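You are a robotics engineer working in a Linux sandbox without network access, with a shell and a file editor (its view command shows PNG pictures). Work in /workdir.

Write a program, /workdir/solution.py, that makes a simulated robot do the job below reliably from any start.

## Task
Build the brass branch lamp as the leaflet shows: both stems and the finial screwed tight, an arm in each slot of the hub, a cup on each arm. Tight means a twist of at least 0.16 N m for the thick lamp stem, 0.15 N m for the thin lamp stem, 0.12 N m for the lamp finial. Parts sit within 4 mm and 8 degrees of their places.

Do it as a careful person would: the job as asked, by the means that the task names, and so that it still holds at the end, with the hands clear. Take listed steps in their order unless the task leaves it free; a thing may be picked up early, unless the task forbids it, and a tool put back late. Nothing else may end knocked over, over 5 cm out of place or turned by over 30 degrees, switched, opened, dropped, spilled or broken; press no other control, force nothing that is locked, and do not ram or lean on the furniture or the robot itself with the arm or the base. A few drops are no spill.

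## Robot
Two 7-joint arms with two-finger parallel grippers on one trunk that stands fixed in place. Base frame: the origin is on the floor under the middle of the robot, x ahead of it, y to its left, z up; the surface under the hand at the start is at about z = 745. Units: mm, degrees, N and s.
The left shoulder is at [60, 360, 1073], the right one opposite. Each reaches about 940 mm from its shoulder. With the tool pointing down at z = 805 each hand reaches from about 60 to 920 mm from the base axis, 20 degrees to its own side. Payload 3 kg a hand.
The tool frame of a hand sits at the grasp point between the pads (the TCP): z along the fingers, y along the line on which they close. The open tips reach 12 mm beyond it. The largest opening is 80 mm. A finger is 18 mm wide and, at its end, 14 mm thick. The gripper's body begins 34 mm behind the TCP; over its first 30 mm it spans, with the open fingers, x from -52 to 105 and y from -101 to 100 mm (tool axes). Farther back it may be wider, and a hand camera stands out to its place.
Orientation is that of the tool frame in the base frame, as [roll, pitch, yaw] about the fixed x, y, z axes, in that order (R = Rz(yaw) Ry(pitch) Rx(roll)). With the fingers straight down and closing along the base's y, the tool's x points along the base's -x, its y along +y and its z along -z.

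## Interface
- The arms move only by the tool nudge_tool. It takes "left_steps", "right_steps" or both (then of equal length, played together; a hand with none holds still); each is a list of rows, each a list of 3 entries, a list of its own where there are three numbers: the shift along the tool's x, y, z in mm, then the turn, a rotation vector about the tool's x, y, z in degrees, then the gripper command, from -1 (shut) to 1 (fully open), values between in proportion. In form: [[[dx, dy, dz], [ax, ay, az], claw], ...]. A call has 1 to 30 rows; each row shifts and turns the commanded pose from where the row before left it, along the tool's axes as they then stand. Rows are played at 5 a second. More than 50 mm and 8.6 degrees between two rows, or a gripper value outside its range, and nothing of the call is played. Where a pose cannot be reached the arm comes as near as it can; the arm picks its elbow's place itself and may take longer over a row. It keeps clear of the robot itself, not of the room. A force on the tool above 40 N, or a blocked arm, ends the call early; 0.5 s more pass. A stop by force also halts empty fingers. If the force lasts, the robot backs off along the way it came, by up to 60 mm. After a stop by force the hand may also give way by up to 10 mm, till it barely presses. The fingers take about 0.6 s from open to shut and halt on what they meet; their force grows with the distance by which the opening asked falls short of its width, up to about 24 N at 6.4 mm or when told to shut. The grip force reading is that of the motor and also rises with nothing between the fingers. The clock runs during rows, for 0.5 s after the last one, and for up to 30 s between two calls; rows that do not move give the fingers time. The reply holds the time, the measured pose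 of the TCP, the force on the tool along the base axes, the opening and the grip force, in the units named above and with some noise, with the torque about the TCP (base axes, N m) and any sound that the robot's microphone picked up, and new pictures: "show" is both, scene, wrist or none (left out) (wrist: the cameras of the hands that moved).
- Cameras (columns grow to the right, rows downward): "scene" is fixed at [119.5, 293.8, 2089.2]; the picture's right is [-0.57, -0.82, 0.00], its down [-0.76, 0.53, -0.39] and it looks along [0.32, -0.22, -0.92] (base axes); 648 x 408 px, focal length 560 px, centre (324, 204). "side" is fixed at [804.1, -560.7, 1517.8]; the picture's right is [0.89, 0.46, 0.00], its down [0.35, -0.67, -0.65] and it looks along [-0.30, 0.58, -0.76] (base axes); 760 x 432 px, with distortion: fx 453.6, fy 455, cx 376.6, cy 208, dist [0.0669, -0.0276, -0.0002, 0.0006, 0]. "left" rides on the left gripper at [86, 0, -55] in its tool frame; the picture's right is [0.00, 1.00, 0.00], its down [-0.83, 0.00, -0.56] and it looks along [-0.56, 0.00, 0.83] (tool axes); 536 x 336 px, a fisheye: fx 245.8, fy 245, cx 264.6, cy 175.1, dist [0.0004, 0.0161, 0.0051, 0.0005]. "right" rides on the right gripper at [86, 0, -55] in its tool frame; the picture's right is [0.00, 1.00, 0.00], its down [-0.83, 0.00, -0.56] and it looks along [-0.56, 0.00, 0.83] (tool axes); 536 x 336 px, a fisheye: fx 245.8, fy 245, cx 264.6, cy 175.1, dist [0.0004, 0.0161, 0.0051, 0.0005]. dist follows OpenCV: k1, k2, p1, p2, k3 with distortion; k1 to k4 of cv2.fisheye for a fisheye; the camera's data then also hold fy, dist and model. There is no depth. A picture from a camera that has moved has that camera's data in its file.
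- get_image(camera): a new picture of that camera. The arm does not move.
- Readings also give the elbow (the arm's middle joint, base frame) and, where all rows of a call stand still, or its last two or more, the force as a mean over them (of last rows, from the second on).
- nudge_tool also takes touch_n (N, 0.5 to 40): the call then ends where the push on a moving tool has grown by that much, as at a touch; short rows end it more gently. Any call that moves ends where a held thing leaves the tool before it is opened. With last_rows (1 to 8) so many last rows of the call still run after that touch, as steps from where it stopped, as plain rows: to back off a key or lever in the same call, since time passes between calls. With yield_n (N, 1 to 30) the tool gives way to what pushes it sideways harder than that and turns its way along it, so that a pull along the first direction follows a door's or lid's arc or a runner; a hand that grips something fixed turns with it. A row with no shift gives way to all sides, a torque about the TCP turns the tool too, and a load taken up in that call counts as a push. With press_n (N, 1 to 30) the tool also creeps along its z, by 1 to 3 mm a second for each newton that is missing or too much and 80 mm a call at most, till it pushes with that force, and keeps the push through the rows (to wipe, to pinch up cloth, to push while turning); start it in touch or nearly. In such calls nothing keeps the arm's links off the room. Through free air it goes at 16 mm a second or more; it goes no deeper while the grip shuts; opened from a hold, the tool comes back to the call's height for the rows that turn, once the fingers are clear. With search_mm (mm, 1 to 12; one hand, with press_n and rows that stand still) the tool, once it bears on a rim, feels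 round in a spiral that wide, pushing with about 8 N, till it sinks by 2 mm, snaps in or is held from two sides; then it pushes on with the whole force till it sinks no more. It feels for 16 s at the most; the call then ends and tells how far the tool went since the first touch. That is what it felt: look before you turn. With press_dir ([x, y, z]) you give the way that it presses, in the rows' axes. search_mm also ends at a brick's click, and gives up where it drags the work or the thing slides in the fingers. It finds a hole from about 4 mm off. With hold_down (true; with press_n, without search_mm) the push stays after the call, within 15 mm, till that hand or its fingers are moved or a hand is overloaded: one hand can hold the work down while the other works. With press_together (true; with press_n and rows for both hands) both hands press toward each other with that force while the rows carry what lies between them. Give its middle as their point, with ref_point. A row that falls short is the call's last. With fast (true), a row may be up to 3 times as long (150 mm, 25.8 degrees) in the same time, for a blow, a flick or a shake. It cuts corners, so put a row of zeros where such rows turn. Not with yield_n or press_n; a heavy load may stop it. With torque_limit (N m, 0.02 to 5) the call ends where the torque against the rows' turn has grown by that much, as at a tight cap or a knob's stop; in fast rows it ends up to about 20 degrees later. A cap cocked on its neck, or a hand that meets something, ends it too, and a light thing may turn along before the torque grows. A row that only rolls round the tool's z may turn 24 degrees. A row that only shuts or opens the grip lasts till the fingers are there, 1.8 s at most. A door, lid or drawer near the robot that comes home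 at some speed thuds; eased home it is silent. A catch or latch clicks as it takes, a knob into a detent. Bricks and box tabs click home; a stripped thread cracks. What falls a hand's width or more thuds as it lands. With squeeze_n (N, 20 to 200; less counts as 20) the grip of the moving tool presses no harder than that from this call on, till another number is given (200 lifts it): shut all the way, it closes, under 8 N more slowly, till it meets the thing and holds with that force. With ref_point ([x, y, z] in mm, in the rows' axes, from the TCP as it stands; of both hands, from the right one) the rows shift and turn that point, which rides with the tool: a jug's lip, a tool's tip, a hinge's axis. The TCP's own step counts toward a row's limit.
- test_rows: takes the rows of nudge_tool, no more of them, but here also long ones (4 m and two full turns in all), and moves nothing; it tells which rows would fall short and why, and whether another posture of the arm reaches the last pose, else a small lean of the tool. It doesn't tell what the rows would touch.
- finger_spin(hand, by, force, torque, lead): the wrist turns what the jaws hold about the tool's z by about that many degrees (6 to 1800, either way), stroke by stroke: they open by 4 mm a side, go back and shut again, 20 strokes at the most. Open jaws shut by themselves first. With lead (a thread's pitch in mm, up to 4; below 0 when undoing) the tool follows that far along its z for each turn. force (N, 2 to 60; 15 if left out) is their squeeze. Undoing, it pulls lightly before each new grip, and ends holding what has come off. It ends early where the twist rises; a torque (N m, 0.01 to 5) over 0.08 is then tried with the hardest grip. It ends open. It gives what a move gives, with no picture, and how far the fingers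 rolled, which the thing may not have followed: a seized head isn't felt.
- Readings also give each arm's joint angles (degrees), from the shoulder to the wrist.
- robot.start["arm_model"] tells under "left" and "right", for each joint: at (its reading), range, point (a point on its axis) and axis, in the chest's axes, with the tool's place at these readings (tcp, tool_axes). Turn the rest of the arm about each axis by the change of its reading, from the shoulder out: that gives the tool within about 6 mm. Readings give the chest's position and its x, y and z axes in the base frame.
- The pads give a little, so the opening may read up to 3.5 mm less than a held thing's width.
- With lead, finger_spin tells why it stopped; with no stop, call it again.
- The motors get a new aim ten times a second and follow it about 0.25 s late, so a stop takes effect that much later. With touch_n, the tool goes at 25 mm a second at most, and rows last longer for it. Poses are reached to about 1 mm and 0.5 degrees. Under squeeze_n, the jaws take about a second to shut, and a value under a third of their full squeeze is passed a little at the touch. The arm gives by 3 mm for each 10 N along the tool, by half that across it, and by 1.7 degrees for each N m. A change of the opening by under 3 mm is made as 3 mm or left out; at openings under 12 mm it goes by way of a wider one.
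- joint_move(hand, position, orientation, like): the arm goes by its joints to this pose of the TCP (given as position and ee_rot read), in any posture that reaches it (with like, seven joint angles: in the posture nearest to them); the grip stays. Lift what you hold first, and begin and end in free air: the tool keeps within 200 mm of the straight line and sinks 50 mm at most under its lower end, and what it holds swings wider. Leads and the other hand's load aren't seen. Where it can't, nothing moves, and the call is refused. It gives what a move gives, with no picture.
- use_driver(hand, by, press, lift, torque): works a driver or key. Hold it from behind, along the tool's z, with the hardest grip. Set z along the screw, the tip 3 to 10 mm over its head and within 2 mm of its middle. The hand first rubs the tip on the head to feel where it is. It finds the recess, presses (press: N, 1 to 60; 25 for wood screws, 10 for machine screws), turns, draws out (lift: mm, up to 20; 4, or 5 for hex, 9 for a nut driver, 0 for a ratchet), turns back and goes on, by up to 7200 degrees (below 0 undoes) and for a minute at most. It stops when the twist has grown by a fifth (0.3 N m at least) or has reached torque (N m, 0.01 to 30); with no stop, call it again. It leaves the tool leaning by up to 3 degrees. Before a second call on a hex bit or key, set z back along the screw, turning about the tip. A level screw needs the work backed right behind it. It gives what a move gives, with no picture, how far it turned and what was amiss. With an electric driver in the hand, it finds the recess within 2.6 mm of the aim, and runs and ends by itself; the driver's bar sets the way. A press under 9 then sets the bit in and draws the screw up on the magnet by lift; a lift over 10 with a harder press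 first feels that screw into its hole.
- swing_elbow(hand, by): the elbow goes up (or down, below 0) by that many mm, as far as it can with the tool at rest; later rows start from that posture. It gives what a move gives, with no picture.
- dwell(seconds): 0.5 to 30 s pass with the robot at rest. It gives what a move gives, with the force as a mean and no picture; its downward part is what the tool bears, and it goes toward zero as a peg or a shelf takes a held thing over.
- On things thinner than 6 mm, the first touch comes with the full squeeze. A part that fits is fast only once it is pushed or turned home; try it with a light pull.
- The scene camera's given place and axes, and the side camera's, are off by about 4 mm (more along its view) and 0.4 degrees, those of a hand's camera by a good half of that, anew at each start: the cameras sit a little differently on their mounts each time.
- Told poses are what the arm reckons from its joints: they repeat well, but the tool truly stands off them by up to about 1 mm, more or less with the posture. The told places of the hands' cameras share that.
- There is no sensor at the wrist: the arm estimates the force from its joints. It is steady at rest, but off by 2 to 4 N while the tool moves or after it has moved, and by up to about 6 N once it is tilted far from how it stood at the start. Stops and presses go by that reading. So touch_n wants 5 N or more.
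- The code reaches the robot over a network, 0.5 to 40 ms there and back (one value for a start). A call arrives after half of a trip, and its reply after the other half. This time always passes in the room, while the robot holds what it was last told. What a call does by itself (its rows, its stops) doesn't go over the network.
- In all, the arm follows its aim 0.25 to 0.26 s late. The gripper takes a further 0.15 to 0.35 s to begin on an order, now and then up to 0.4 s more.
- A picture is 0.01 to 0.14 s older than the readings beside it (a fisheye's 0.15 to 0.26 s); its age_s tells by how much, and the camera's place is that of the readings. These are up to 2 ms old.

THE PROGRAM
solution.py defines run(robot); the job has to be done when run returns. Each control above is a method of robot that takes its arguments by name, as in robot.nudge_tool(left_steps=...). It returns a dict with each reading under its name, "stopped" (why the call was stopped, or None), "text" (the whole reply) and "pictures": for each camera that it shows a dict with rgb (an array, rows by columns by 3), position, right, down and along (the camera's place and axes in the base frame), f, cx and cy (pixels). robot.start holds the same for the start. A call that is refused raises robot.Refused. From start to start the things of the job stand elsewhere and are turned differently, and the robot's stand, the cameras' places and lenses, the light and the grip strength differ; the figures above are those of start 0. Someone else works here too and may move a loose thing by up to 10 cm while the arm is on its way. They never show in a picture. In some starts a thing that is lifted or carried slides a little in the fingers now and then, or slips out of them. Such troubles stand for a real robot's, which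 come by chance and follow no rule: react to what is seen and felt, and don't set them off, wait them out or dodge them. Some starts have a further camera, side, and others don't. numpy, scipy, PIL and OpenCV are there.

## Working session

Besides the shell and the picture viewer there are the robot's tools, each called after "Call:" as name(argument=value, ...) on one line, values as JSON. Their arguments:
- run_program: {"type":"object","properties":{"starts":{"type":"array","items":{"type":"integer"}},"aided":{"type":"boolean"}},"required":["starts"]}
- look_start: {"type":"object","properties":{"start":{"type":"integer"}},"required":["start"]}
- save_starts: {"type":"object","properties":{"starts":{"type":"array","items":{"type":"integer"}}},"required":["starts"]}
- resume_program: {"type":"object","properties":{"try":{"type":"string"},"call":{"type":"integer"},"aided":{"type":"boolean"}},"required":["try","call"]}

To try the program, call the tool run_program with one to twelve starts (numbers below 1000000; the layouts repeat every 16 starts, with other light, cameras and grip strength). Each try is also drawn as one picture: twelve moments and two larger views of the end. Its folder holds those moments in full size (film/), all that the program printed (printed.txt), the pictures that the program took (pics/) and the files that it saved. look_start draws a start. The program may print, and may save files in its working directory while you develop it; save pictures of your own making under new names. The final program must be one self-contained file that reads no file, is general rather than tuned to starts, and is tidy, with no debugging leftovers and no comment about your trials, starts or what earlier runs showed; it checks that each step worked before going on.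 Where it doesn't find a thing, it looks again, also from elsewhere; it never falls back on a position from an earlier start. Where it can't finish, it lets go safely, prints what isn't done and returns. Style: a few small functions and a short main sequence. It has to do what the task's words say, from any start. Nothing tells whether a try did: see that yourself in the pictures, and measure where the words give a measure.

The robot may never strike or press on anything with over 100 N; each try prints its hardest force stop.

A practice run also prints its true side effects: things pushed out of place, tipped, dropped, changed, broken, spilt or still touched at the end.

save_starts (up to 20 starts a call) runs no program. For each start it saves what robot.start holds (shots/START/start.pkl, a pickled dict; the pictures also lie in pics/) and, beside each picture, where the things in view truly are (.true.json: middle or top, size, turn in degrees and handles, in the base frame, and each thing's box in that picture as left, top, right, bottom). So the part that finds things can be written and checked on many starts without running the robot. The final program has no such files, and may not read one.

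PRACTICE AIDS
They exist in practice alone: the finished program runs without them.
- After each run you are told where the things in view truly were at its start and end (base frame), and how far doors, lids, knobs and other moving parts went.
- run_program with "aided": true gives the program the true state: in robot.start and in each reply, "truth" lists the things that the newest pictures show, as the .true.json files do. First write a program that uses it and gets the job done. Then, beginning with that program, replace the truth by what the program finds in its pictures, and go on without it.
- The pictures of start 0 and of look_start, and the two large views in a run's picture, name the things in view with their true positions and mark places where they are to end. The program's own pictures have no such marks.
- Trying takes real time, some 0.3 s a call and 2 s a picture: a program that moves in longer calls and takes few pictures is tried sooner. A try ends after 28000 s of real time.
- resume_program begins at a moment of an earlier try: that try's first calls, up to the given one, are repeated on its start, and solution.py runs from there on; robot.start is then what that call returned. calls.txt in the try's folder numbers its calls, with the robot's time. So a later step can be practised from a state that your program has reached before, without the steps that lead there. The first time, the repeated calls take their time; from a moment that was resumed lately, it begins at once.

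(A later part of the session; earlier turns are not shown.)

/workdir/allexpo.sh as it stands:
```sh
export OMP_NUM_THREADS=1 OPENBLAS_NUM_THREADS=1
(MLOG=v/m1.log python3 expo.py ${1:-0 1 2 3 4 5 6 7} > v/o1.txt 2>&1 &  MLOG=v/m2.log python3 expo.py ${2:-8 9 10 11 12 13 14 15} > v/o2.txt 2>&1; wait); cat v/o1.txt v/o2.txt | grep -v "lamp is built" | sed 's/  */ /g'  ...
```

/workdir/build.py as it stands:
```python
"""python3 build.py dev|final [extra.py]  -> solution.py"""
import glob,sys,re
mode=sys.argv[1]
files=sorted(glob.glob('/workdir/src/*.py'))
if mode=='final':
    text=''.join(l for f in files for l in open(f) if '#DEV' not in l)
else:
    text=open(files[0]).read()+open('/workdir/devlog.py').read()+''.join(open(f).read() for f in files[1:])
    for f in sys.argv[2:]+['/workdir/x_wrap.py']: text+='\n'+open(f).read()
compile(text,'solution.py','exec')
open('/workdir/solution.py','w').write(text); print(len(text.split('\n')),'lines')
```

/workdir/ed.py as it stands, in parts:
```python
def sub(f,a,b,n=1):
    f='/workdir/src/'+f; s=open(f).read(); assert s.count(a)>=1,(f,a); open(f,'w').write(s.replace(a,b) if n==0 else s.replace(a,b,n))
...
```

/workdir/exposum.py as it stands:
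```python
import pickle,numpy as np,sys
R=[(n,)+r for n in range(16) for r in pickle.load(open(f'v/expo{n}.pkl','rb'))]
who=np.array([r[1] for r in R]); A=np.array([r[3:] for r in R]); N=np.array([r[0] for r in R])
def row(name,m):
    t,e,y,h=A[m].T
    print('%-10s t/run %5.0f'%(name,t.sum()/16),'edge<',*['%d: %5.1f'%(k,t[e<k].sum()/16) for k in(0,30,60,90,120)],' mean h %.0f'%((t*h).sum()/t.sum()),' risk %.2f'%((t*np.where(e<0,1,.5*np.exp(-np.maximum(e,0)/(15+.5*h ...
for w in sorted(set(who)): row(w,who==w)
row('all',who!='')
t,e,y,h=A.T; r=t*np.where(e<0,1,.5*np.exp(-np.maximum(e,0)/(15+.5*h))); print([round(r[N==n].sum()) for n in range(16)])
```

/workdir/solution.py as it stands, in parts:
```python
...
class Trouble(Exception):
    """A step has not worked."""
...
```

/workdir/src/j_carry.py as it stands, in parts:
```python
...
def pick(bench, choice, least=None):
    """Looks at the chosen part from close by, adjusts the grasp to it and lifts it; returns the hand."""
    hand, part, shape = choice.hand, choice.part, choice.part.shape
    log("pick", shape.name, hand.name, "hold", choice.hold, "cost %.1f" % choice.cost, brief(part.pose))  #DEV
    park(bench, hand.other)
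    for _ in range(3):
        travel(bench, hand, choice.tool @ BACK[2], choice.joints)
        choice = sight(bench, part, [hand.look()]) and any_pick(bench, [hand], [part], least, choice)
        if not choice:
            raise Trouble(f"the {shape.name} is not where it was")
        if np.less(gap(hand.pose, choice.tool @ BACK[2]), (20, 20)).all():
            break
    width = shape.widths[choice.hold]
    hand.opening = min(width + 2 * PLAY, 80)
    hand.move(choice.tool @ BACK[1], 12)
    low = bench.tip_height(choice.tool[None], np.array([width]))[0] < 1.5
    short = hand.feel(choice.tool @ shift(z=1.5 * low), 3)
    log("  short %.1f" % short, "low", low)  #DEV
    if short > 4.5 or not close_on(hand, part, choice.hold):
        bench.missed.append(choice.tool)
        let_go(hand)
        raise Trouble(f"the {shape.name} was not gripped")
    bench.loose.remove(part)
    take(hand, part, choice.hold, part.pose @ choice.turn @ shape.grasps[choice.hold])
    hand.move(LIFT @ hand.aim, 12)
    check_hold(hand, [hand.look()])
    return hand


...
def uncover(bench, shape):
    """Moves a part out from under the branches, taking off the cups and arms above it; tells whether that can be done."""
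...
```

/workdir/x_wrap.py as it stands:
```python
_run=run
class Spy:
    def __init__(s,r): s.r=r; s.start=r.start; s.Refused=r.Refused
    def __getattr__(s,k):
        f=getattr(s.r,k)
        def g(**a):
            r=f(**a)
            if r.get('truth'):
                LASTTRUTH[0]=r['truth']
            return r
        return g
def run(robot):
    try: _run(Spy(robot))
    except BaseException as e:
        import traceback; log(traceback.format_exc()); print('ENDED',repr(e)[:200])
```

```bash
cd /workdir; timeout 570 bash allexpo.sh 2>&1 | tail -45
```

```text
 sim 1271 cpu 43 rss 174 {}
 sim 1331 cpu 50 rss 174 {}
 sim 1343 cpu 48 rss 178 {}
 sim 1319 cpu 48 rss 181 {}
 sim 1360 cpu 59 rss 184 {}
 sim 1269 cpu 48 rss 188 {}
 sim 1252 cpu 44 rss 191 {}
 sim 1360 cpu 50 rss 195 {(440, 'l', 'arm'): -1.4}
 sim 1226 cpu 44 rss 168 {}
 sim 1316 cpu 48 rss 172 {}
 sim 1234 cpu 43 rss 176 {}
 sim 1288 cpu 45 rss 181 {}
 sim 1238 cpu 42 rss 185 {}
 sim 1274 cpu 53 rss 188 {}
 sim 1309 cpu 50 rss 191 {}
 sim 1269 cpu 49 rss 195 {}
v/o1.txt:8
v/o2.txt:8
hand_over  t/run   200 edge< 0:   0.0 30:   0.6 60:   8.4 90:  12.6 120:  36.8  mean h 204  risk 27.03
pick       t/run    42 edge< 0:   0.2 30:   7.1 60:  12.2 90:  16.0 120:  22.4  mean h 27  risk 3.04
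present    t/run   142 edge< 0:   0.0 30:   0.2 60:   2.7 90:   6.0 120:  17.3  mean h 202  risk 16.04
put_down   t/run     4 edge< 0:   0.0 30:   0.0 60:   0.5 90:   0.8 120:   1.7  mean h 44  risk 0.10
seat       t/run   117 edge< 0:   0.0 30:   0.0 60:   2.6 90:   6.5 120:  17.2  mean h 162  risk 11.21
all        t/run   505 edge< 0:   0.2 30:   7.9 60:  26.3 90:  42.0 120:  95.5  mean h 178  risk 57.42
[68, 67, 61, 57, 65, 48, 56, 73, 48, 66, 44, 60, 46, 49, 60, 50]
```

```bash
cd /workdir; python3 build.py final; python3 lint.py; grep -n "log(\|tru(\|#DEV\|checkpoint\|open(" solution.py | head; pgrep -af python | head; cp solution.py v/final_b.py; rm -rf v/src_final_b; cp -r src v/src_final_b
```

```text
1778 lines
long fn travel 35
long 835 131 """How great the danger is that a load which falls at these points rolls off the table, whose front edge is the board's."""
long 1340 133 raise Trouble(f"a {shape.name} lay under the branches" if uncover(bench, shape) else f"no {shape.name} can be taken")
0 triple blanks
```

```bash
cd /workdir; cat lint.py; cat > /tmp/e3.py <<'E'
from ed import *
sub('h_bench.py','"""How great the danger is that a load which falls at these points rolls off the table, whose front edge is the board\'s."""','"""The danger that a load which falls at these points rolls off the table, whose front edge is the board\'s."""')
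sub('j_carry.py','''            if not choice:
                raise Trouble(f"a {shape.name} lay under the branches" if uncover(bench, shape) else f"no {shape.name} can be taken")
''','''            if not choice:
                freed = uncover(bench, shape)
                raise Trouble(f"one {shape.name} lay under the branches" if freed else f"no {shape.name} can be taken")
''')
E
PYTHONPATH=. python3 /tmp/e3.py; python3 build.py final; python3 lint.py; cp solution.py v/final_b.py; rm -rf v/src_final_b; cp -r src v/src_final_b
```

```text
import ast,re,collections
s=open('solution.py').read(); t=ast.parse(s)
loads=collections.Counter(n.id for n in ast.walk(t) if isinstance(n,ast.Name) and isinstance(n.ctx,ast.Load))
attrs=collections.Counter(n.attr for n in ast.walk(t) if isinstance(n,ast.Attribute) and isinstance(n.ctx,ast.Load))
for n in ast.walk(t):
    if isinstance(n,(ast.FunctionDef,ast.ClassDef)) and not loads[n.name] and not attrs[n.name] and not n.name.startswith('__'): print('unused def',n.name)
    if isinstance(n,ast.Attribute) and isinstance(n.ctx,ast.Store) and not attrs[n.attr]: print('unused attr',n.attr)
    if isinstance(n,(ast.Import,ast.ImportFrom)):
        for a in n.names:
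            if not loads[a.asname or a.name]: print('unused import',a.name)
    if isinstance(n,ast.FunctionDef):
        l={m.id for m in ast.walk(n) if isinstance(m,ast.Name) and isinstance(m.ctx,ast.Load)}
        for m in ast.walk(n):
            if isinstance(m,ast.Name) and isinstance(m.ctx,ast.Store) and m.id not in l and m.id!='_': print('unused local',n.name,m.id)
            if isinstance(m,ast.arg) and m.arg not in l and m.arg!='self': print('unused arg',n.name,m.arg)
        if n.end_lineno-n.lineno>28: print('long fn',n.name,n.end_lineno-n.lineno)
for n in t.body:
    if isinstance(n,ast.Assign):
        for m in ast.walk(n):
            if isinstance(m,ast.Name) and isinstance(m.ctx,ast.Store) and not loads[m.id]: print('unused const',m.id)
for i,l in enumerate(s.split('\n'),1):
    if len(l)>130: print('long',i,len(l),l.strip()[:150])
    if re.search(r'\b(log|tru|brief|checkpoint|open)\(',l): print('dev?',i,l)
print(len(re.findall(r'\n\n\n\n',s)),'triple blanks')
1779 lines
long fn travel 35
long fn fetch 29
0 triple blanks
```

Call:
run_program(starts=[140,141,142,143,144,145,146,147,148,149,150,151])

```text
start 140: the program ran to its end; ended at 1548 s after 761 calls; force stops 0; side effects: none; picture: runs/040_start140/film.png
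truly, at the start (base frame, mm): slotted lamp hub middle [592.0, -41.0, 764.0], turned 166.0 degrees; lamp arm middle [459.0, 142.0, 758.0], turned -123.0 degrees; lamp arm middle [424.0, 320.0, 757.0], turned -25.0 degrees; lamp arm middle [561.0, 327.0, 776.0], turned -90.0 degrees; lamp arm middle [616.0, 327.0, 776.0], turned -90.0 degrees; lamp arm middle [690.0, 358.0, 767.0], turned -125.0 degrees; wick cup middle [540.0, -160.0, 766.0], turned 67.0 degrees; wick cup middle [417.0, -212.0, 766.0], turned -157.0 degrees; wick cup middle [667.0, -230.0, 766.0], turned 128.0 degrees; wick cup middle [499.0, -233.0, 766.0], turned 134.0 degrees; wick cup middle [630.0, -153.0, 766.0], turned -54.0 degrees; top dish middle [524.0, 452.0, 765.0], turned -154.0 degrees; thick lamp stem middle [475.0, 0.0, 770.0], turned 66.0 degrees; thin lamp stem middle [674.0, -64.0, 765.0], turned 12.0 degrees; lamp finial middle [444.0, -73.0, 765.0], turned 37.0 degrees; lamp foot middle [591.0, 129.0, 773.0], turned -90.0 degrees
truly, at the end (base frame, mm): slotted lamp hub middle [590.0, 128.0, 856.0], turned -18.0 degrees; lamp arm middle [636.0, 95.0, 870.0], turned -36.0 degrees; lamp arm middle [572.0, 75.0, 870.0], turned -108.0 degrees; lamp arm middle [573.0, 183.0, 870.0], turned 108.0 degrees; lamp arm middle [636.0, 162.0, 870.0], turned 36.0 degrees; lamp arm middle [533.0, 129.0, 870.0], turned 180.0 degrees; wick cup middle [499.0, 129.0, 895.0], turned 54.0 degrees; wick cup middle [563.0, 215.0, 895.0], turned 116.0 degrees; wick cup middle [561.0, 42.0, 895.0], turned -162.0 degrees; wick cup middle [663.0, 182.0, 895.0], turned 87.0 degrees; wick cup middle [663.0, 75.0, 895.0], turned 161.0 degrees; top dish middle [590.0, 129.0, 941.0], turned -96.0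 degrees; thick lamp stem middle [590.0, 129.0, 830.0], turned -90.0 degrees; thin lamp stem middle [590.0, 129.0, 914.0], turned 66.0 degrees; lamp finial middle [590.0, 129.0, 977.0], turned 81.0 degrees; teacloth middle [595.0, 633.0, 768.0], its own corners [[562.0, 618.0, 745.0], [631.0, 562.0, 746.0], [675.0, 702.0, 746.0], [505.0, 685.0, 746.0]], 29% lying open
Setback: the arm was not gripped
Setback: the arm was not gripped
Setback: the arm was not gripped
The lamp is built.

start 141: the program ran to its end; ended at 1346 s after 591 calls; force stops 0; side effects: none; picture: runs/040_start141/film.png
truly, at the start (base frame, mm): slotted lamp hub middle [625.0, -1.0, 764.0], turned -25.0 degrees; lamp arm middle [565.0, 324.0, 758.0], turned 67.0 degrees; lamp arm middle [476.0, 140.0, 758.0], turned -51.0 degrees; lamp arm middle [536.0, 207.0, 758.0], turned 162.0 degrees; lamp arm middle [489.0, 466.0, 758.0], turned -56.0 degrees; lamp arm middle [693.0, 386.0, 758.0], turned -65.0 degrees; wick cup middle [465.0, -127.0, 766.0], turned -1.0 degrees; wick cup middle [591.0, -141.0, 766.0], turned -90.0 degrees; wick cup middle [703.0, -96.0, 766.0], turned -131.0 degrees; wick cup middle [546.0, -195.0, 766.0], turned -109.0 degrees; wick cup middle [692.0, -226.0, 766.0], turned -98.0 degrees; top dish middle [557.0, 472.0, 765.0], turned 73.0 degrees; thick lamp stem middle [497.0, 7.0, 770.0], turned 160.0 degrees; thin lamp stem middle [546.0, -56.0, 765.0], turned 61.0 degrees; lamp finial middle [634.0, -213.0, 765.0], turned -167.0 degrees; lamp foot middle [641.0, 129.0, 773.0], turned -90.0 degrees
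truly, at the end (base frame, mm): slotted lamp hub middle [641.0, 130.0, 856.0], turned 109.0 degrees; lamp arm middle [586.0, 146.0, 870.0], turned 163.0 degrees; lamp arm middle [694.0, 147.0, 870.0], turned 19.0 degrees; lamp arm middle [640.0, 186.0, 870.0], turned 91.0 degrees; lamp arm middle [674.0, 84.0, 870.0], turned -53.0 degrees; lamp arm middle [607.0, 83.0, 870.0], turned -126.0 degrees; wick cup middle [640.0, 220.0, 895.0], turned -70.0 degrees; wick cup middle [554.0, 156.0, 895.0], turned -105.0 degrees; wick cup middle [588.0, 55.0, 895.0], turned -71.0 degrees; wick cup middle [726.0, 158.0, 895.0], turned -143.0 degrees; wick cup middle [695.0, 56.0, 895.0], turned -36.0 degrees; top dish middle [640.0, 130.0, 941.0], turned 59.0 degrees; thick lamp stem middle [640.0, 129.0, 830.0], turned -89.0 degrees; thin lamp stem middle [640.0, 129.0, 914.0], turned 160.0 degrees; lamp finial middle [640.0, 129.0, 977.0], turned 78.0 degrees; teacloth middle [645.0, 633.0, 768.0], its own corners [[612.0, 618.0, 745.0], [681.0, 562.0, 746.0], [725.0, 702.0, 746.0], [555.0, 684.0, 746.0]], 29% lying open
The lamp is built.

start 142: the program ran to its end; ended at 1362 s after 637 calls; force stops 0; side effects: none; picture: runs/040_start142/film.png
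truly, at the start (base frame, mm): slotted lamp hub middle [663.0, -46.0, 764.0], turned -65.0 degrees; lamp arm middle [420.0, 213.0, 767.0], turned 97.0 degrees; lamp arm middle [417.0, 132.0, 757.0], turned -57.0 degrees; lamp arm middle [518.0, 279.0, 758.0], turned 9.0 degrees; lamp arm middle [616.0, 277.0, 776.0], turned -90.0 degrees; lamp arm middle [671.0, 277.0, 776.0], turned -90.0 degrees; wick cup middle [440.0, -201.0, 766.0], turned -179.0 degrees; wick cup middle [574.0, -178.0, 766.0], turned 53.0 degrees; wick cup middle [659.0, -179.0, 766.0], turned 45.0 degrees; wick cup middle [475.0, -290.0, 766.0], turned 127.0 degrees; wick cup middle [581.0, -271.0, 766.0], turned -90.0 degrees; top dish middle [527.0, 398.0, 765.0], turned -27.0 degrees; thick lamp stem middle [516.0, -38.0, 770.0], turned -121.0 degrees; thin lamp stem middle [593.0, -110.0, 765.0], turned 38.0 degrees; lamp finial middle [664.0, -270.0, 765.0], turned 172.0 degrees; lamp foot middle [591.0, 79.0, 773.0], turned -90.0 degrees
truly, at the end (base frame, mm): slotted lamp hub middle [590.0, 79.0, 856.0], turned -90.0 degrees; lamp arm middle [573.0, 133.0, 870.0], turned 108.0 degrees; lamp arm middle [636.0, 46.0, 870.0], turned -36.0 degrees; lamp arm middle [572.0, 25.0, 870.0], turned -108.0 degrees; lamp arm middle [636.0, 113.0, 870.0], turned 36.0 degrees; lamp arm middle [533.0, 79.0, 870.0], turned -180.0 degrees; wick cup middle [562.0, 166.0, 895.0], turned 160.0 degrees; wick cup middle [664.0, 133.0, 895.0], turned 125.0 degrees; wick cup middle [499.0, 79.0, 895.0], turned 18.0 degrees; wick cup middle [562.0, -7.0, 895.0], turned 92.0 degrees; wick cup middle [664.0, 26.0, 895.0], turned -126.0 degrees; top dish middle [590.0, 79.0, 941.0], turned 41.0 degrees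; thick lamp stem middle [590.0, 79.0, 830.0], turned -97.0 degrees; thin lamp stem middle [590.0, 79.0, 914.0], turned -98.0 degrees; lamp finial middle [590.0, 79.0, 977.0], turned -104.0 degrees; teacloth middle [595.0, 583.0, 768.0], its own corners [[562.0, 568.0, 745.0], [631.0, 512.0, 746.0], [675.0, 652.0, 746.0], [505.0, 635.0, 746.0]], 29% lying open
The lamp is built.

start 143: the program ran to its end; ended at 1317 s after 613 calls; force stops 0; side effects: none; picture: runs/040_start143/film.png
truly, at the start (base frame, mm): slotted lamp hub middle [585.0, -103.0, 764.0], turned 3.0 degrees; lamp arm middle [479.0, 161.0, 758.0], turned 134.0 degrees; lamp arm middle [556.0, 227.0, 776.0], turned -90.0 degrees; lamp arm middle [611.0, 227.0, 776.0], turned -90.0 degrees; lamp arm middle [688.0, 289.0, 758.0], turned 107.0 degrees; lamp arm middle [468.0, 116.0, 756.0], turned -27.0 degrees; wick cup middle [470.0, -339.0, 766.0], turned 165.0 degrees; wick cup middle [696.0, -239.0, 766.0], turned -109.0 degrees; wick cup middle [710.0, -164.0, 766.0], turned -8.0 degrees; wick cup middle [597.0, -183.0, 766.0], turned -97.0 degrees; wick cup middle [687.0, -323.0, 766.0], turned 55.0 degrees; top dish middle [591.0, 359.0, 765.0], turned -90.0 degrees; thick lamp stem middle [518.0, -178.0, 770.0], turned 127.0 degrees; thin lamp stem middle [628.0, -245.0, 765.0], turned 130.0 degrees; lamp finial middle [472.0, -276.0, 765.0], turned 104.0 degrees; lamp foot middle [641.0, 29.0, 773.0], turned -90.0 degrees
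truly, at the end (base frame, mm): slotted lamp hub middle [639.0, 29.0, 856.0], turned -91.0 degrees; lamp arm middle [623.0, 83.0, 870.0], turned 107.0 degrees; lamp arm middle [685.0, -5.0, 870.0], turned -37.0 degrees; lamp arm middle [583.0, 29.0, 870.0], turned 179.0 degrees; lamp arm middle [621.0, -25.0, 870.0], turned -109.0 degrees; lamp arm middle [686.0, 61.0, 870.0], turned 35.0 degrees; wick cup middle [610.0, -58.0, 895.0], turned -162.0 degrees; wick cup middle [548.0, 30.0, 895.0], turned -161.0 degrees; wick cup middle [712.0, -25.0, 895.0], turned 132.0 degrees; wick cup middle [613.0, 115.0, 895.0], turned -127.0 degrees; wick cup middle [713.0, 81.0, 895.0], turned 124.0 degrees; top dish middle [639.0, 29.0, 941.0], turned -28.0 degrees; thick lamp stem middle [639.0, 29.0, 830.0], turned 59.0 degrees; thin lamp stem middle [639.0, 29.0, 914.0], turned 84.0 degrees; lamp finial middle [639.0, 29.0, 977.0], turned 83.0 degrees; teacloth middle [645.0, 533.0, 768.0], its own corners [[612.0, 518.0, 745.0], [681.0, 462.0, 746.0], [725.0, 602.0, 746.0], [555.0, 584.0, 746.0]], 29% lying open
The lamp is built.

start 144: the program ran to its end; ended at 1372 s after 635 calls; force stops 0; side effects: none; picture: runs/040_start144/film.png
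truly, at the start (base frame, mm): slotted lamp hub middle [741.0, -61.0, 764.0], turned -90.0 degrees; lamp arm middle [541.0, 164.0, 758.0], turned 100.0 degrees; lamp arm middle [606.0, 277.0, 776.0], turned -90.0 degrees; lamp arm middle [661.0, 277.0, 776.0], turned -90.0 degrees; lamp arm middle [716.0, 277.0, 776.0], turned -90.0 degrees; lamp arm middle [771.0, 277.0, 776.0], turned -90.0 degrees; wick cup middle [539.0, -208.0, 766.0], turned 165.0 degrees; wick cup middle [651.0, -226.0, 766.0], turned 109.0 degrees; wick cup middle [737.0, -251.0, 766.0], turned -107.0 degrees; wick cup middle [551.0, -275.0, 766.0], turned -159.0 degrees; wick cup middle [737.0, -127.0, 766.0], turned 16.0 degrees; top dish middle [597.0, 439.0, 765.0], turned -173.0 degrees; thick lamp stem middle [624.0, -163.0, 770.0], turned 11.0 degrees; thin lamp stem middle [571.0, -40.0, 765.0], turned -154.0 degrees; lamp finial middle [559.0, -95.0, 765.0], turned 66.0 degrees; green parts board middle [671.0, 79.0, 759.0], turned -90.0 degrees
truly, at the end (base frame, mm): slotted lamp hub middle [647.0, 80.0, 856.0], turned -29.0 degrees; lamp arm middle [686.0, 38.0, 870.0], turned -47.0 degrees; lamp arm middle [640.0, 136.0, 870.0], turned 97.0 degrees; lamp arm middle [698.0, 104.0, 870.0], turned 25.0 degrees; lamp arm middle [620.0, 30.0, 870.0], turned -119.0 degrees; lamp arm middle [592.0, 91.0, 870.0], turned 169.0 degrees; wick cup middle [636.0, 170.0, 895.0], turned 151.0 degrees; wick cup middle [558.0, 97.0, 895.0], turned 79.0 degrees; wick cup middle [709.0, 14.0, 895.0], turned -30.0 degrees; wick cup middle [729.0, 119.0, 895.0], turned 24.0 degrees; wick cup middle [603.0, 0.0, 895.0], turned 115.0 degrees; top dish middle [647.0, 80.0, 941.0], turned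 -107.0 degrees; thick lamp stem middle [647.0, 80.0, 830.0], turned 57.0 degrees; thin lamp stem middle [647.0, 80.0, 914.0], turned -75.0 degrees; lamp finial middle [647.0, 80.0, 977.0], turned -143.0 degrees; teacloth middle [695.0, 583.0, 768.0], its own corners [[662.0, 568.0, 745.0], [731.0, 512.0, 746.0], [775.0, 652.0, 746.0], [605.0, 635.0, 746.0]], 29% lying open
The lamp is built.

start 145: the program ran to its end; ended at 1440 s after 669 calls; force stops 0; side effects: none; picture: runs/040_start145/film.png
truly, at the start (base frame, mm): slotted lamp hub middle [765.0, -100.0, 764.0], turned -170.0 degrees; lamp arm middle [544.0, 289.0, 767.0], turned 163.0 degrees; lamp arm middle [548.0, 217.0, 758.0], turned -156.0 degrees; lamp arm middle [520.0, 75.0, 756.0], turned 17.0 degrees; lamp arm middle [716.0, 277.0, 776.0], turned -90.0 degrees; lamp arm middle [790.0, 281.0, 758.0], turned -119.0 degrees; wick cup middle [516.0, -134.0, 766.0], turned -102.0 degrees; wick cup middle [744.0, -269.0, 766.0], turned 166.0 degrees; wick cup middle [536.0, -44.0, 766.0], turned 116.0 degrees; wick cup middle [529.0, -271.0, 766.0], turned -35.0 degrees; wick cup middle [621.0, -284.0, 766.0], turned -29.0 degrees; top dish middle [562.0, 411.0, 765.0], turned 157.0 degrees; thick lamp stem middle [612.0, -179.0, 770.0], turned 131.0 degrees; thin lamp stem middle [675.0, -120.0, 765.0], turned -57.0 degrees; lamp finial middle [603.0, -79.0, 765.0], turned 67.0 degrees; lamp foot middle [691.0, 79.0, 773.0], turned -90.0 degrees
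truly, at the end (base frame, mm): slotted lamp hub middle [648.0, 78.0, 856.0], turned -174.0 degrees; lamp arm middle [620.0, 29.0, 870.0], turned -120.0 degrees; lamp arm middle [686.0, 36.0, 870.0], turned -48.0 degrees; lamp arm middle [700.0, 101.0, 870.0], turned 24.0 degrees; lamp arm middle [643.0, 135.0, 870.0], turned 96.0 degrees; lamp arm middle [593.0, 90.0, 870.0], turned 168.0 degrees; wick cup middle [731.0, 115.0, 895.0], turned -176.0 degrees; wick cup middle [602.0, 0.0, 895.0], turned -141.0 degrees; wick cup middle [640.0, 169.0, 895.0], turned 9.0 degrees; wick cup middle [560.0, 98.0, 895.0], turned -28.0 degrees; wick cup middle [709.0, 11.0, 895.0], turned 150.0 degrees; top dish middle [648.0, 78.0, 941.0], turned -135.0 degrees; thick lamp stem middle [649.0, 78.0, 830.0], turned 39.0 degrees; thin lamp stem middle [649.0, 78.0, 914.0], turned -87.0 degrees; lamp finial middle [649.0, 78.0, 977.0], turned 109.0 degrees; teacloth middle [695.0, 583.0, 768.0], its own corners [[662.0, 568.0, 745.0], [731.0, 512.0, 746.0], [775.0, 652.0, 746.0], [605.0, 635.0, 746.0]], 29% lying open
Setback: the dish has slipped out
The lamp is built.

start 146: the program ran to its end; ended at 1583 s after 736 calls; force stops 0; side effects: none; picture: runs/040_start146/film.png
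truly, at the start (base frame, mm): slotted lamp hub middle [524.0, -46.0, 764.0], turned -16.0 degrees; lamp arm middle [524.0, 382.0, 755.0], turned -123.0 degrees; lamp arm middle [543.0, 177.0, 758.0], turned -135.0 degrees; lamp arm middle [661.0, 327.0, 776.0], turned -90.0 degrees; lamp arm middle [716.0, 327.0, 776.0], turned -90.0 degrees; lamp arm middle [586.0, 261.0, 758.0], turned -147.0 degrees; wick cup middle [514.0, -148.0, 766.0], turned -5.0 degrees; wick cup middle [739.0, -238.0, 766.0], turned 48.0 degrees; wick cup middle [761.0, -1.0, 766.0], turned 45.0 degrees; wick cup middle [746.0, -144.0, 766.0], turned 47.0 degrees; wick cup middle [666.0, -225.0, 766.0], turned -86.0 degrees; top dish middle [599.0, 495.0, 765.0], turned -148.0 degrees; thick lamp stem middle [533.0, -212.0, 770.0], turned 53.0 degrees; thin lamp stem middle [663.0, -46.0, 765.0], turned 154.0 degrees; lamp finial middle [622.0, -6.0, 765.0], turned -130.0 degrees; lamp foot middle [691.0, 129.0, 773.0], turned -90.0 degrees
truly, at the end (base frame, mm): slotted lamp hub middle [648.0, 130.0, 856.0], turned -37.0 degrees; lamp arm middle [614.0, 85.0, 870.0], turned -127.0 degrees; lamp arm middle [681.0, 84.0, 870.0], turned -55.0 degrees; lamp arm middle [702.0, 147.0, 870.0], turned 17.0 degrees; lamp arm middle [594.0, 148.0, 870.0], turned 161.0 degrees; lamp arm middle [649.0, 187.0, 870.0], turned 89.0 degrees; wick cup middle [562.0, 159.0, 895.0], turned 34.0 degrees; wick cup middle [593.0, 57.0, 895.0], turned 37.0 degrees; wick cup middle [649.0, 221.0, 895.0], turned -36.0 degrees; wick cup middle [701.0, 56.0, 895.0], turned -145.0 degrees; wick cup middle [735.0, 157.0, 895.0], turned 107.0 degrees; top dish middle [648.0, 130.0, 941.0], turned 130.0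 degrees; thick lamp stem middle [648.0, 130.0, 830.0], turned -90.0 degrees; thin lamp stem middle [648.0, 130.0, 914.0], turned 123.0 degrees; lamp finial middle [648.0, 130.0, 977.0], turned -104.0 degrees; teacloth middle [695.0, 633.0, 768.0], its own corners [[662.0, 618.0, 745.0], [731.0, 562.0, 746.0], [775.0, 702.0, 746.0], [605.0, 684.0, 746.0]], 29% lying open
The lamp is built.

start 147: the program ran to its end; ended at 1377 s after 640 calls; force stops 0; side effects: none; picture: runs/040_start147/film.png
truly, at the start (base frame, mm): slotted lamp hub middle [641.0, -61.0, 764.0], turned -90.0 degrees; lamp arm middle [463.0, 205.0, 758.0], turned 155.0 degrees; lamp arm middle [418.0, 435.0, 755.0], turned -92.0 degrees; lamp arm middle [561.0, 277.0, 776.0], turned -90.0 degrees; lamp arm middle [616.0, 277.0, 776.0], turned -90.0 degrees; lamp arm middle [674.0, 412.0, 758.0], turned -87.0 degrees; wick cup middle [429.0, -170.0, 766.0], turned -45.0 degrees; wick cup middle [528.0, -194.0, 766.0], turned -13.0 degrees; wick cup middle [662.0, -170.0, 766.0], turned -21.0 degrees; wick cup middle [414.0, -257.0, 766.0], turned -44.0 degrees; wick cup middle [629.0, -263.0, 766.0], turned 26.0 degrees; top dish middle [480.0, 420.0, 765.0], turned -7.0 degrees; thick lamp stem middle [595.0, -127.0, 770.0], turned -64.0 degrees; thin lamp stem middle [453.0, -47.0, 765.0], turned 157.0 degrees; lamp finial middle [669.0, -110.0, 765.0], turned 6.0 degrees; lamp foot middle [591.0, 79.0, 773.0], turned -90.0 degrees
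truly, at the end (base frame, mm): slotted lamp hub middle [591.0, 78.0, 856.0], turned -90.0 degrees; lamp arm middle [637.0, 111.0, 870.0], turned 36.0 degrees; lamp arm middle [637.0, 44.0, 870.0], turned -36.0 degrees; lamp arm middle [574.0, 132.0, 870.0], turned 108.0 degrees; lamp arm middle [534.0, 78.0, 870.0], turned 180.0 degrees; lamp arm middle [573.0, 24.0, 870.0], turned -108.0 degrees; wick cup middle [664.0, 131.0, 895.0], turned -91.0 degrees; wick cup middle [563.0, 164.0, 895.0], turned 90.0 degrees; wick cup middle [562.0, -9.0, 895.0], turned 53.0 degrees; wick cup middle [500.0, 78.0, 895.0], turned 15.0 degrees; wick cup middle [664.0, 24.0, 895.0], turned 127.0 degrees; top dish middle [591.0, 78.0, 941.0], turned 5.0 degrees; thick lamp stem middle [591.0, 78.0, 830.0], turned -94.0 degrees; thin lamp stem middle [591.0, 78.0, 914.0], turned -76.0 degrees; lamp finial middle [591.0, 78.0, 977.0], turned -121.0 degrees; teacloth middle [595.0, 583.0, 768.0], its own corners [[562.0, 568.0, 745.0], [631.0, 512.0, 746.0], [675.0, 652.0, 746.0], [505.0, 635.0, 746.0]], 29% lying open
Setback: the hub is not where it was
The lamp is built.

start 148: the program ran to its end; ended at 1393 s after 642 calls; force stops 0; side effects: none; picture: runs/040_start148/film.png
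truly, at the start (base frame, mm): slotted lamp hub middle [597.0, -61.0, 764.0], turned 156.0 degrees; lamp arm middle [417.0, 283.0, 758.0], turned 120.0 degrees; lamp arm middle [486.0, 315.0, 778.0], turned 176.0 degrees; lamp arm middle [634.0, 333.0, 774.0], turned -40.0 degrees; lamp arm middle [462.0, 246.0, 758.0], turned -95.0 degrees; lamp arm middle [486.0, 149.0, 758.0], turned -150.0 degrees; wick cup middle [426.0, -167.0, 766.0], turned -157.0 degrees; wick cup middle [542.0, -149.0, 766.0], turned 69.0 degrees; wick cup middle [661.0, -164.0, 766.0], turned 123.0 degrees; wick cup middle [501.0, -271.0, 766.0], turned -90.0 degrees; wick cup middle [553.0, -232.0, 766.0], turned -76.0 degrees; top dish middle [522.0, 389.0, 765.0], turned 82.0 degrees; thick lamp stem middle [614.0, -272.0, 770.0], turned -52.0 degrees; thin lamp stem middle [531.0, -111.0, 800.0], turned -90.0 degrees; lamp finial middle [429.0, -47.0, 765.0], turned -178.0 degrees; lamp foot middle [591.0, 79.0, 773.0], turned -90.0 degrees
truly, at the end (base frame, mm): slotted lamp hub middle [591.0, 81.0, 856.0], turned 126.0 degrees; lamp arm middle [637.0, 47.0, 870.0], turned -36.0 degrees; lamp arm middle [534.0, 81.0, 870.0], turned 180.0 degrees; lamp arm middle [573.0, 27.0, 870.0], turned -108.0 degrees; lamp arm middle [574.0, 135.0, 870.0], turned 108.0 degrees; lamp arm middle [637.0, 114.0, 870.0], turned 36.0 degrees; wick cup middle [564.0, 167.0, 895.0], turned 159.0 degrees; wick cup middle [562.0, -6.0, 895.0], turned -163.0 degrees; wick cup middle [664.0, 27.0, 895.0], turned -89.0 degrees; wick cup middle [664.0, 134.0, 895.0], turned -92.0 degrees; wick cup middle [500.0, 81.0, 895.0], turned 17.0 degrees; top dish middle [591.0, 81.0, 941.0], turned -26.0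 degrees; thick lamp stem middle [591.0, 81.0, 830.0], turned -94.0 degrees; thin lamp stem middle [591.0, 81.0, 914.0], turned 170.0 degrees; lamp finial middle [591.0, 81.0, 977.0], turned -140.0 degrees; teacloth middle [595.0, 583.0, 768.0], its own corners [[562.0, 568.0, 745.0], [631.0, 512.0, 746.0], [675.0, 652.0, 746.0], [505.0, 635.0, 746.0]], 29% lying open
The lamp is built.

start 149: the program ran to its end; ended at 1524 s after 720 calls; force stops 0; side effects: none; picture: runs/040_start149/film.png
truly, at the start (base frame, mm): slotted lamp hub middle [600.0, -84.0, 764.0], turned -139.0 degrees; lamp arm middle [428.0, 395.0, 755.0], turned -134.0 degrees; lamp arm middle [506.0, 277.0, 776.0], turned -90.0 degrees; lamp arm middle [561.0, 277.0, 776.0], turned -90.0 degrees; lamp arm middle [468.0, 168.0, 758.0], turned -114.0 degrees; lamp arm middle [671.0, 277.0, 776.0], turned -90.0 degrees; wick cup middle [433.0, -257.0, 766.0], turned -170.0 degrees; wick cup middle [625.0, -272.0, 766.0], turned 94.0 degrees; wick cup middle [420.0, -146.0, 766.0], turned 34.0 degrees; wick cup middle [504.0, -216.0, 766.0], turned -180.0 degrees; wick cup middle [628.0, -164.0, 766.0], turned 180.0 degrees; top dish middle [541.0, 409.0, 765.0], turned -90.0 degrees; thick lamp stem middle [510.0, -165.0, 770.0], turned 64.0 degrees; thin lamp stem middle [463.0, -35.0, 765.0], turned 142.0 degrees; lamp finial middle [481.0, -105.0, 765.0], turned -9.0 degrees; lamp foot middle [591.0, 79.0, 773.0], turned -90.0 degrees
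truly, at the end (base frame, mm): slotted lamp hub middle [589.0, 80.0, 856.0], turned -163.0 degrees; lamp arm middle [571.0, 26.0, 870.0], turned -108.0 degrees; lamp arm middle [634.0, 46.0, 870.0], turned -37.0 degrees; lamp arm middle [572.0, 134.0, 870.0], turned 107.0 degrees; lamp arm middle [635.0, 113.0, 870.0], turned 35.0 degrees; lamp arm middle [532.0, 81.0, 870.0], turned 179.0 degrees; wick cup middle [561.0, -6.0, 895.0], turned -91.0 degrees; wick cup middle [498.0, 81.0, 895.0], turned -54.0 degrees; wick cup middle [561.0, 166.0, 895.0], turned 22.0 degrees; wick cup middle [662.0, 26.0, 895.0], turned -58.0 degrees; wick cup middle [663.0, 133.0, 895.0], turned 160.0 degrees; top dish middle [589.0, 80.0, 941.0], turned -29.0 degrees; thick lamp stem middle [589.0, 80.0, 830.0], turned 61.0 degrees; thin lamp stem middle [589.0, 80.0, 914.0], turned 65.0 degrees; lamp finial middle [589.0, 80.0, 977.0], turned 49.0 degrees; teacloth middle [595.0, 583.0, 768.0], its own corners [[562.0, 568.0, 745.0], [631.0, 512.0, 746.0], [675.0, 652.0, 746.0], [505.0, 635.0, 746.0]], 29% lying open
Setback: the hub has slipped out
Setback: the left hand finds no clear route
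The lamp is built.

start 150: the program ran to its end; ended at 1286 s after 620 calls; force stops 0; side effects: none; picture: runs/040_start150/film.png
truly, at the start (base frame, mm): slotted lamp hub middle [651.0, -122.0, 764.0], turned 92.0 degrees; lamp arm middle [458.0, 125.0, 754.0], turned -1.0 degrees; lamp arm middle [695.0, 320.0, 758.0], turned -4.0 degrees; lamp arm middle [474.0, 53.0, 758.0], turned -85.0 degrees; lamp arm middle [666.0, 227.0, 776.0], turned -90.0 degrees; lamp arm middle [721.0, 227.0, 776.0], turned -90.0 degrees; wick cup middle [462.0, -206.0, 766.0], turned 14.0 degrees; wick cup middle [591.0, -241.0, 766.0], turned -90.0 degrees; wick cup middle [703.0, -220.0, 766.0], turned 149.0 degrees; wick cup middle [472.0, -297.0, 766.0], turned -138.0 degrees; wick cup middle [631.0, -321.0, 766.0], turned -90.0 degrees; top dish middle [510.0, 380.0, 765.0], turned -16.0 degrees; thick lamp stem middle [555.0, -292.0, 770.0], turned 100.0 degrees; thin lamp stem middle [676.0, -336.0, 765.0], turned 110.0 degrees; lamp finial middle [525.0, -177.0, 765.0], turned 56.0 degrees; green parts board middle [621.0, 29.0, 759.0], turned -90.0 degrees
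truly, at the end (base frame, mm): slotted lamp hub middle [640.0, 30.0, 856.0], turned 125.0 degrees; lamp arm middle [621.0, -24.0, 870.0], turned -109.0 degrees; lamp arm middle [685.0, -4.0, 870.0], turned -37.0 degrees; lamp arm middle [623.0, 84.0, 870.0], turned 107.0 degrees; lamp arm middle [686.0, 63.0, 870.0], turned 35.0 degrees; lamp arm middle [583.0, 31.0, 870.0], turned 179.0 degrees; wick cup middle [613.0, 117.0, 895.0], turned 17.0 degrees; wick cup middle [610.0, -56.0, 895.0], turned 160.0 degrees; wick cup middle [549.0, 31.0, 895.0], turned 126.0 degrees; wick cup middle [714.0, 82.0, 895.0], turned 89.0 degrees; wick cup middle [712.0, -25.0, 895.0], turned -56.0 degrees; top dish middle [639.0, 30.0, 941.0], turned 65.0 degrees; thick lamp stem middle [639.0, 30.0, 830.0], turned -90.0 degrees; thin lamp stem middle [639.0, 30.0, 914.0], turned -87.0 degrees; lamp finial middle [639.0, 30.0, 977.0], turned 72.0 degrees; teacloth middle [645.0, 533.0, 768.0], its own corners [[612.0, 518.0, 745.0], [681.0, 462.0, 746.0], [725.0, 602.0, 746.0], [555.0, 584.0, 746.0]], 29% lying open
The lamp is built.

start 151: the program ran to its end; ended at 1584 s after 764 calls; force stops 0; side effects: none; picture: runs/040_start151/film.png
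truly, at the start (base frame, mm): slotted lamp hub middle [707.0, -79.0, 764.0], turned 45.0 degrees; lamp arm middle [514.0, 225.0, 755.0], turned 36.0 degrees; lamp arm middle [606.0, 277.0, 776.0], turned -90.0 degrees; lamp arm middle [528.0, 177.0, 758.0], turned -99.0 degrees; lamp arm middle [798.0, 431.0, 758.0], turned -140.0 degrees; lamp arm middle [814.0, 264.0, 758.0], turned 117.0 degrees; wick cup middle [535.0, -194.0, 766.0], turned 92.0 degrees; wick cup middle [641.0, -191.0, 766.0], turned -90.0 degrees; wick cup middle [729.0, -166.0, 766.0], turned -25.0 degrees; wick cup middle [564.0, -288.0, 766.0], turned 163.0 degrees; wick cup middle [689.0, -289.0, 766.0], turned -6.0 degrees; top dish middle [578.0, 436.0, 765.0], turned 50.0 degrees; thick lamp stem middle [637.0, -234.0, 770.0], turned 91.0 degrees; thin lamp stem middle [605.0, -42.0, 765.0], turned 45.0 degrees; lamp finial middle [609.0, -101.0, 765.0], turned 141.0 degrees; lamp foot middle [691.0, 79.0, 773.0], turned -90.0 degrees
truly, at the end (base frame, mm): slotted lamp hub middle [648.0, 81.0, 856.0], turned 114.0 degrees; lamp arm middle [619.0, 32.0, 870.0], turned -120.0 degrees; lamp arm middle [642.0, 138.0, 870.0], turned 96.0 degrees; lamp arm middle [700.0, 104.0, 870.0], turned 24.0 degrees; lamp arm middle [686.0, 39.0, 870.0], turned -48.0 degrees; lamp arm middle [592.0, 93.0, 870.0], turned 168.0 degrees; wick cup middle [639.0, 172.0, 895.0], turned 80.0 degrees; wick cup middle [709.0, 14.0, 895.0], turned 10.0 degrees; wick cup middle [559.0, 100.0, 895.0], turned -69.0 degrees; wick cup middle [602.0, 3.0, 895.0], turned -138.0 degrees; wick cup middle [731.0, 118.0, 895.0], turned 43.0 degrees; top dish middle [648.0, 81.0, 941.0], turned -71.0 degrees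; thick lamp stem middle [648.0, 81.0, 830.0], turned -90.0 degrees; thin lamp stem middle [648.0, 81.0, 914.0], turned -73.0 degrees; lamp finial middle [648.0, 81.0, 977.0], turned -152.0 degrees; teacloth middle [695.0, 583.0, 768.0], its own corners [[662.0, 568.0, 745.0], [731.0, 512.0, 746.0], [775.0, 652.0, 746.0], [605.0, 634.0, 746.0]], 29% lying open
Setback: the arm was not gripped
Setback: the arm was not gripped
The lamp is built.
```

```bash
cd /workdir; ls runs/040_start140 runs/040_start140/film; head -5 runs/040_start140/calls.txt | cut -c1-300; grep -c finger_spin runs/040_start1*/calls.txt; grep finger_spin runs/040_start140/calls.txt | cut -c1-330; cmp solution.py v/final_b.py && echo same
```

```text
runs/040_start140:
calls.txt
film
film.png
pics
printed.txt
solution.py

runs/040_start140/film:
00_0s.png
01_27s.png
02_72s.png
03_100s.png
04_213s.png
05_264s.png
06_452s.png
07_645s.png
08_802s.png
09_993s.png
10_1359s.png
11_1548s.png
1 1.1 s nudge_tool
2 2.0 s nudge_tool
3 4.1 s joint_move
4 6.3 s joint_move
5 6.6 s get_image
runs/040_start140/calls.txt:7
runs/040_start141/calls.txt:7
runs/040_start142/calls.txt:8
runs/040_start143/calls.txt:8
runs/040_start144/calls.txt:8
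runs/040_start145/calls.txt:8
runs/040_start146/calls.txt:7
runs/040_start147/calls.txt:8
runs/040_start148/calls.txt:7
runs/040_start149/calls.txt:8
runs/040_start150/calls.txt:7
runs/040_start151/calls.txt:7
65 186.8 s finger_spin
136 359.8 s finger_spin
137 405.0 s finger_spin
206 582.5 s finger_spin
207 645.2 s finger_spin
208 680.7 s finger_spin
747 1527.9 s finger_spin
same
```

View /workdir/runs/040_start140/film.png

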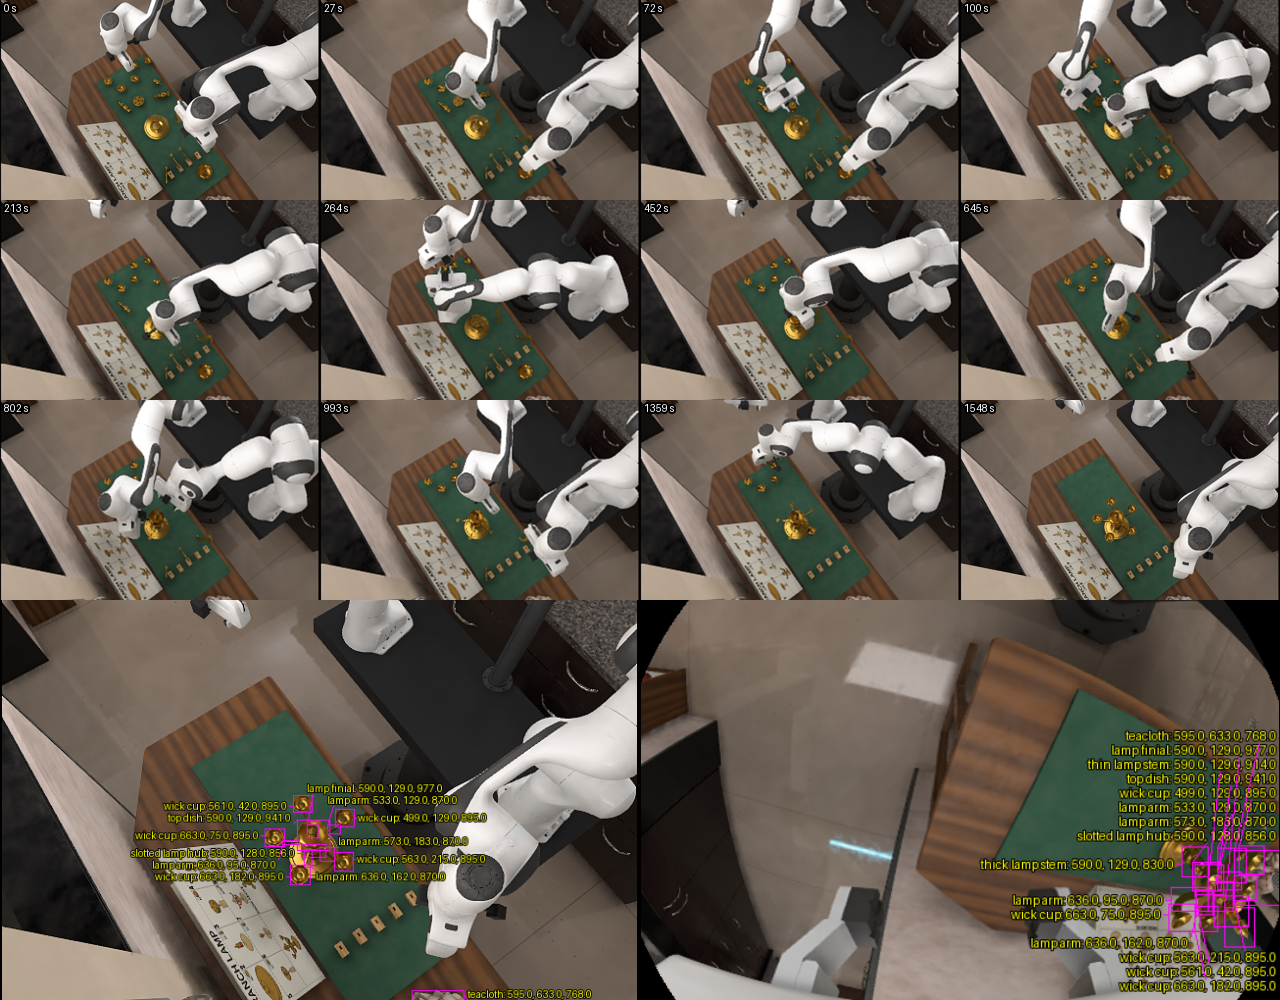

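```bash
cd /workdir; cat > /tmp/m.py <<'E'
import glob,cv2,numpy as np,os,json,sys
run=sys.argv[1]; ims=[]
for d in sorted(glob.glob(f'runs/{run}_start*')):
    fs=sorted(glob.glob(d+'/pics/*.png'),key=lambda f:int(os.path.basename(f).split('_')[0]))
    im=cv2.imread(fs[-1])[30:320,110:430]; im=(255*(im/255.)**.75).astype('uint8').copy()
    cv2.putText(im,d.split('start')[1],(5,20),0,.6,(0,255,255),2); ims.append(im)
while len(ims)%4: ims.append(0*ims[0])
cv2.imwrite(f'v/end_{run}.png',np.vstack([np.hstack(ims[i:i+4]) for i in range(0,len(ims),4)]))
E
python3 /tmp/m.py 040; cp /tmp/m.py ends.py
```

```text
(no output)
```

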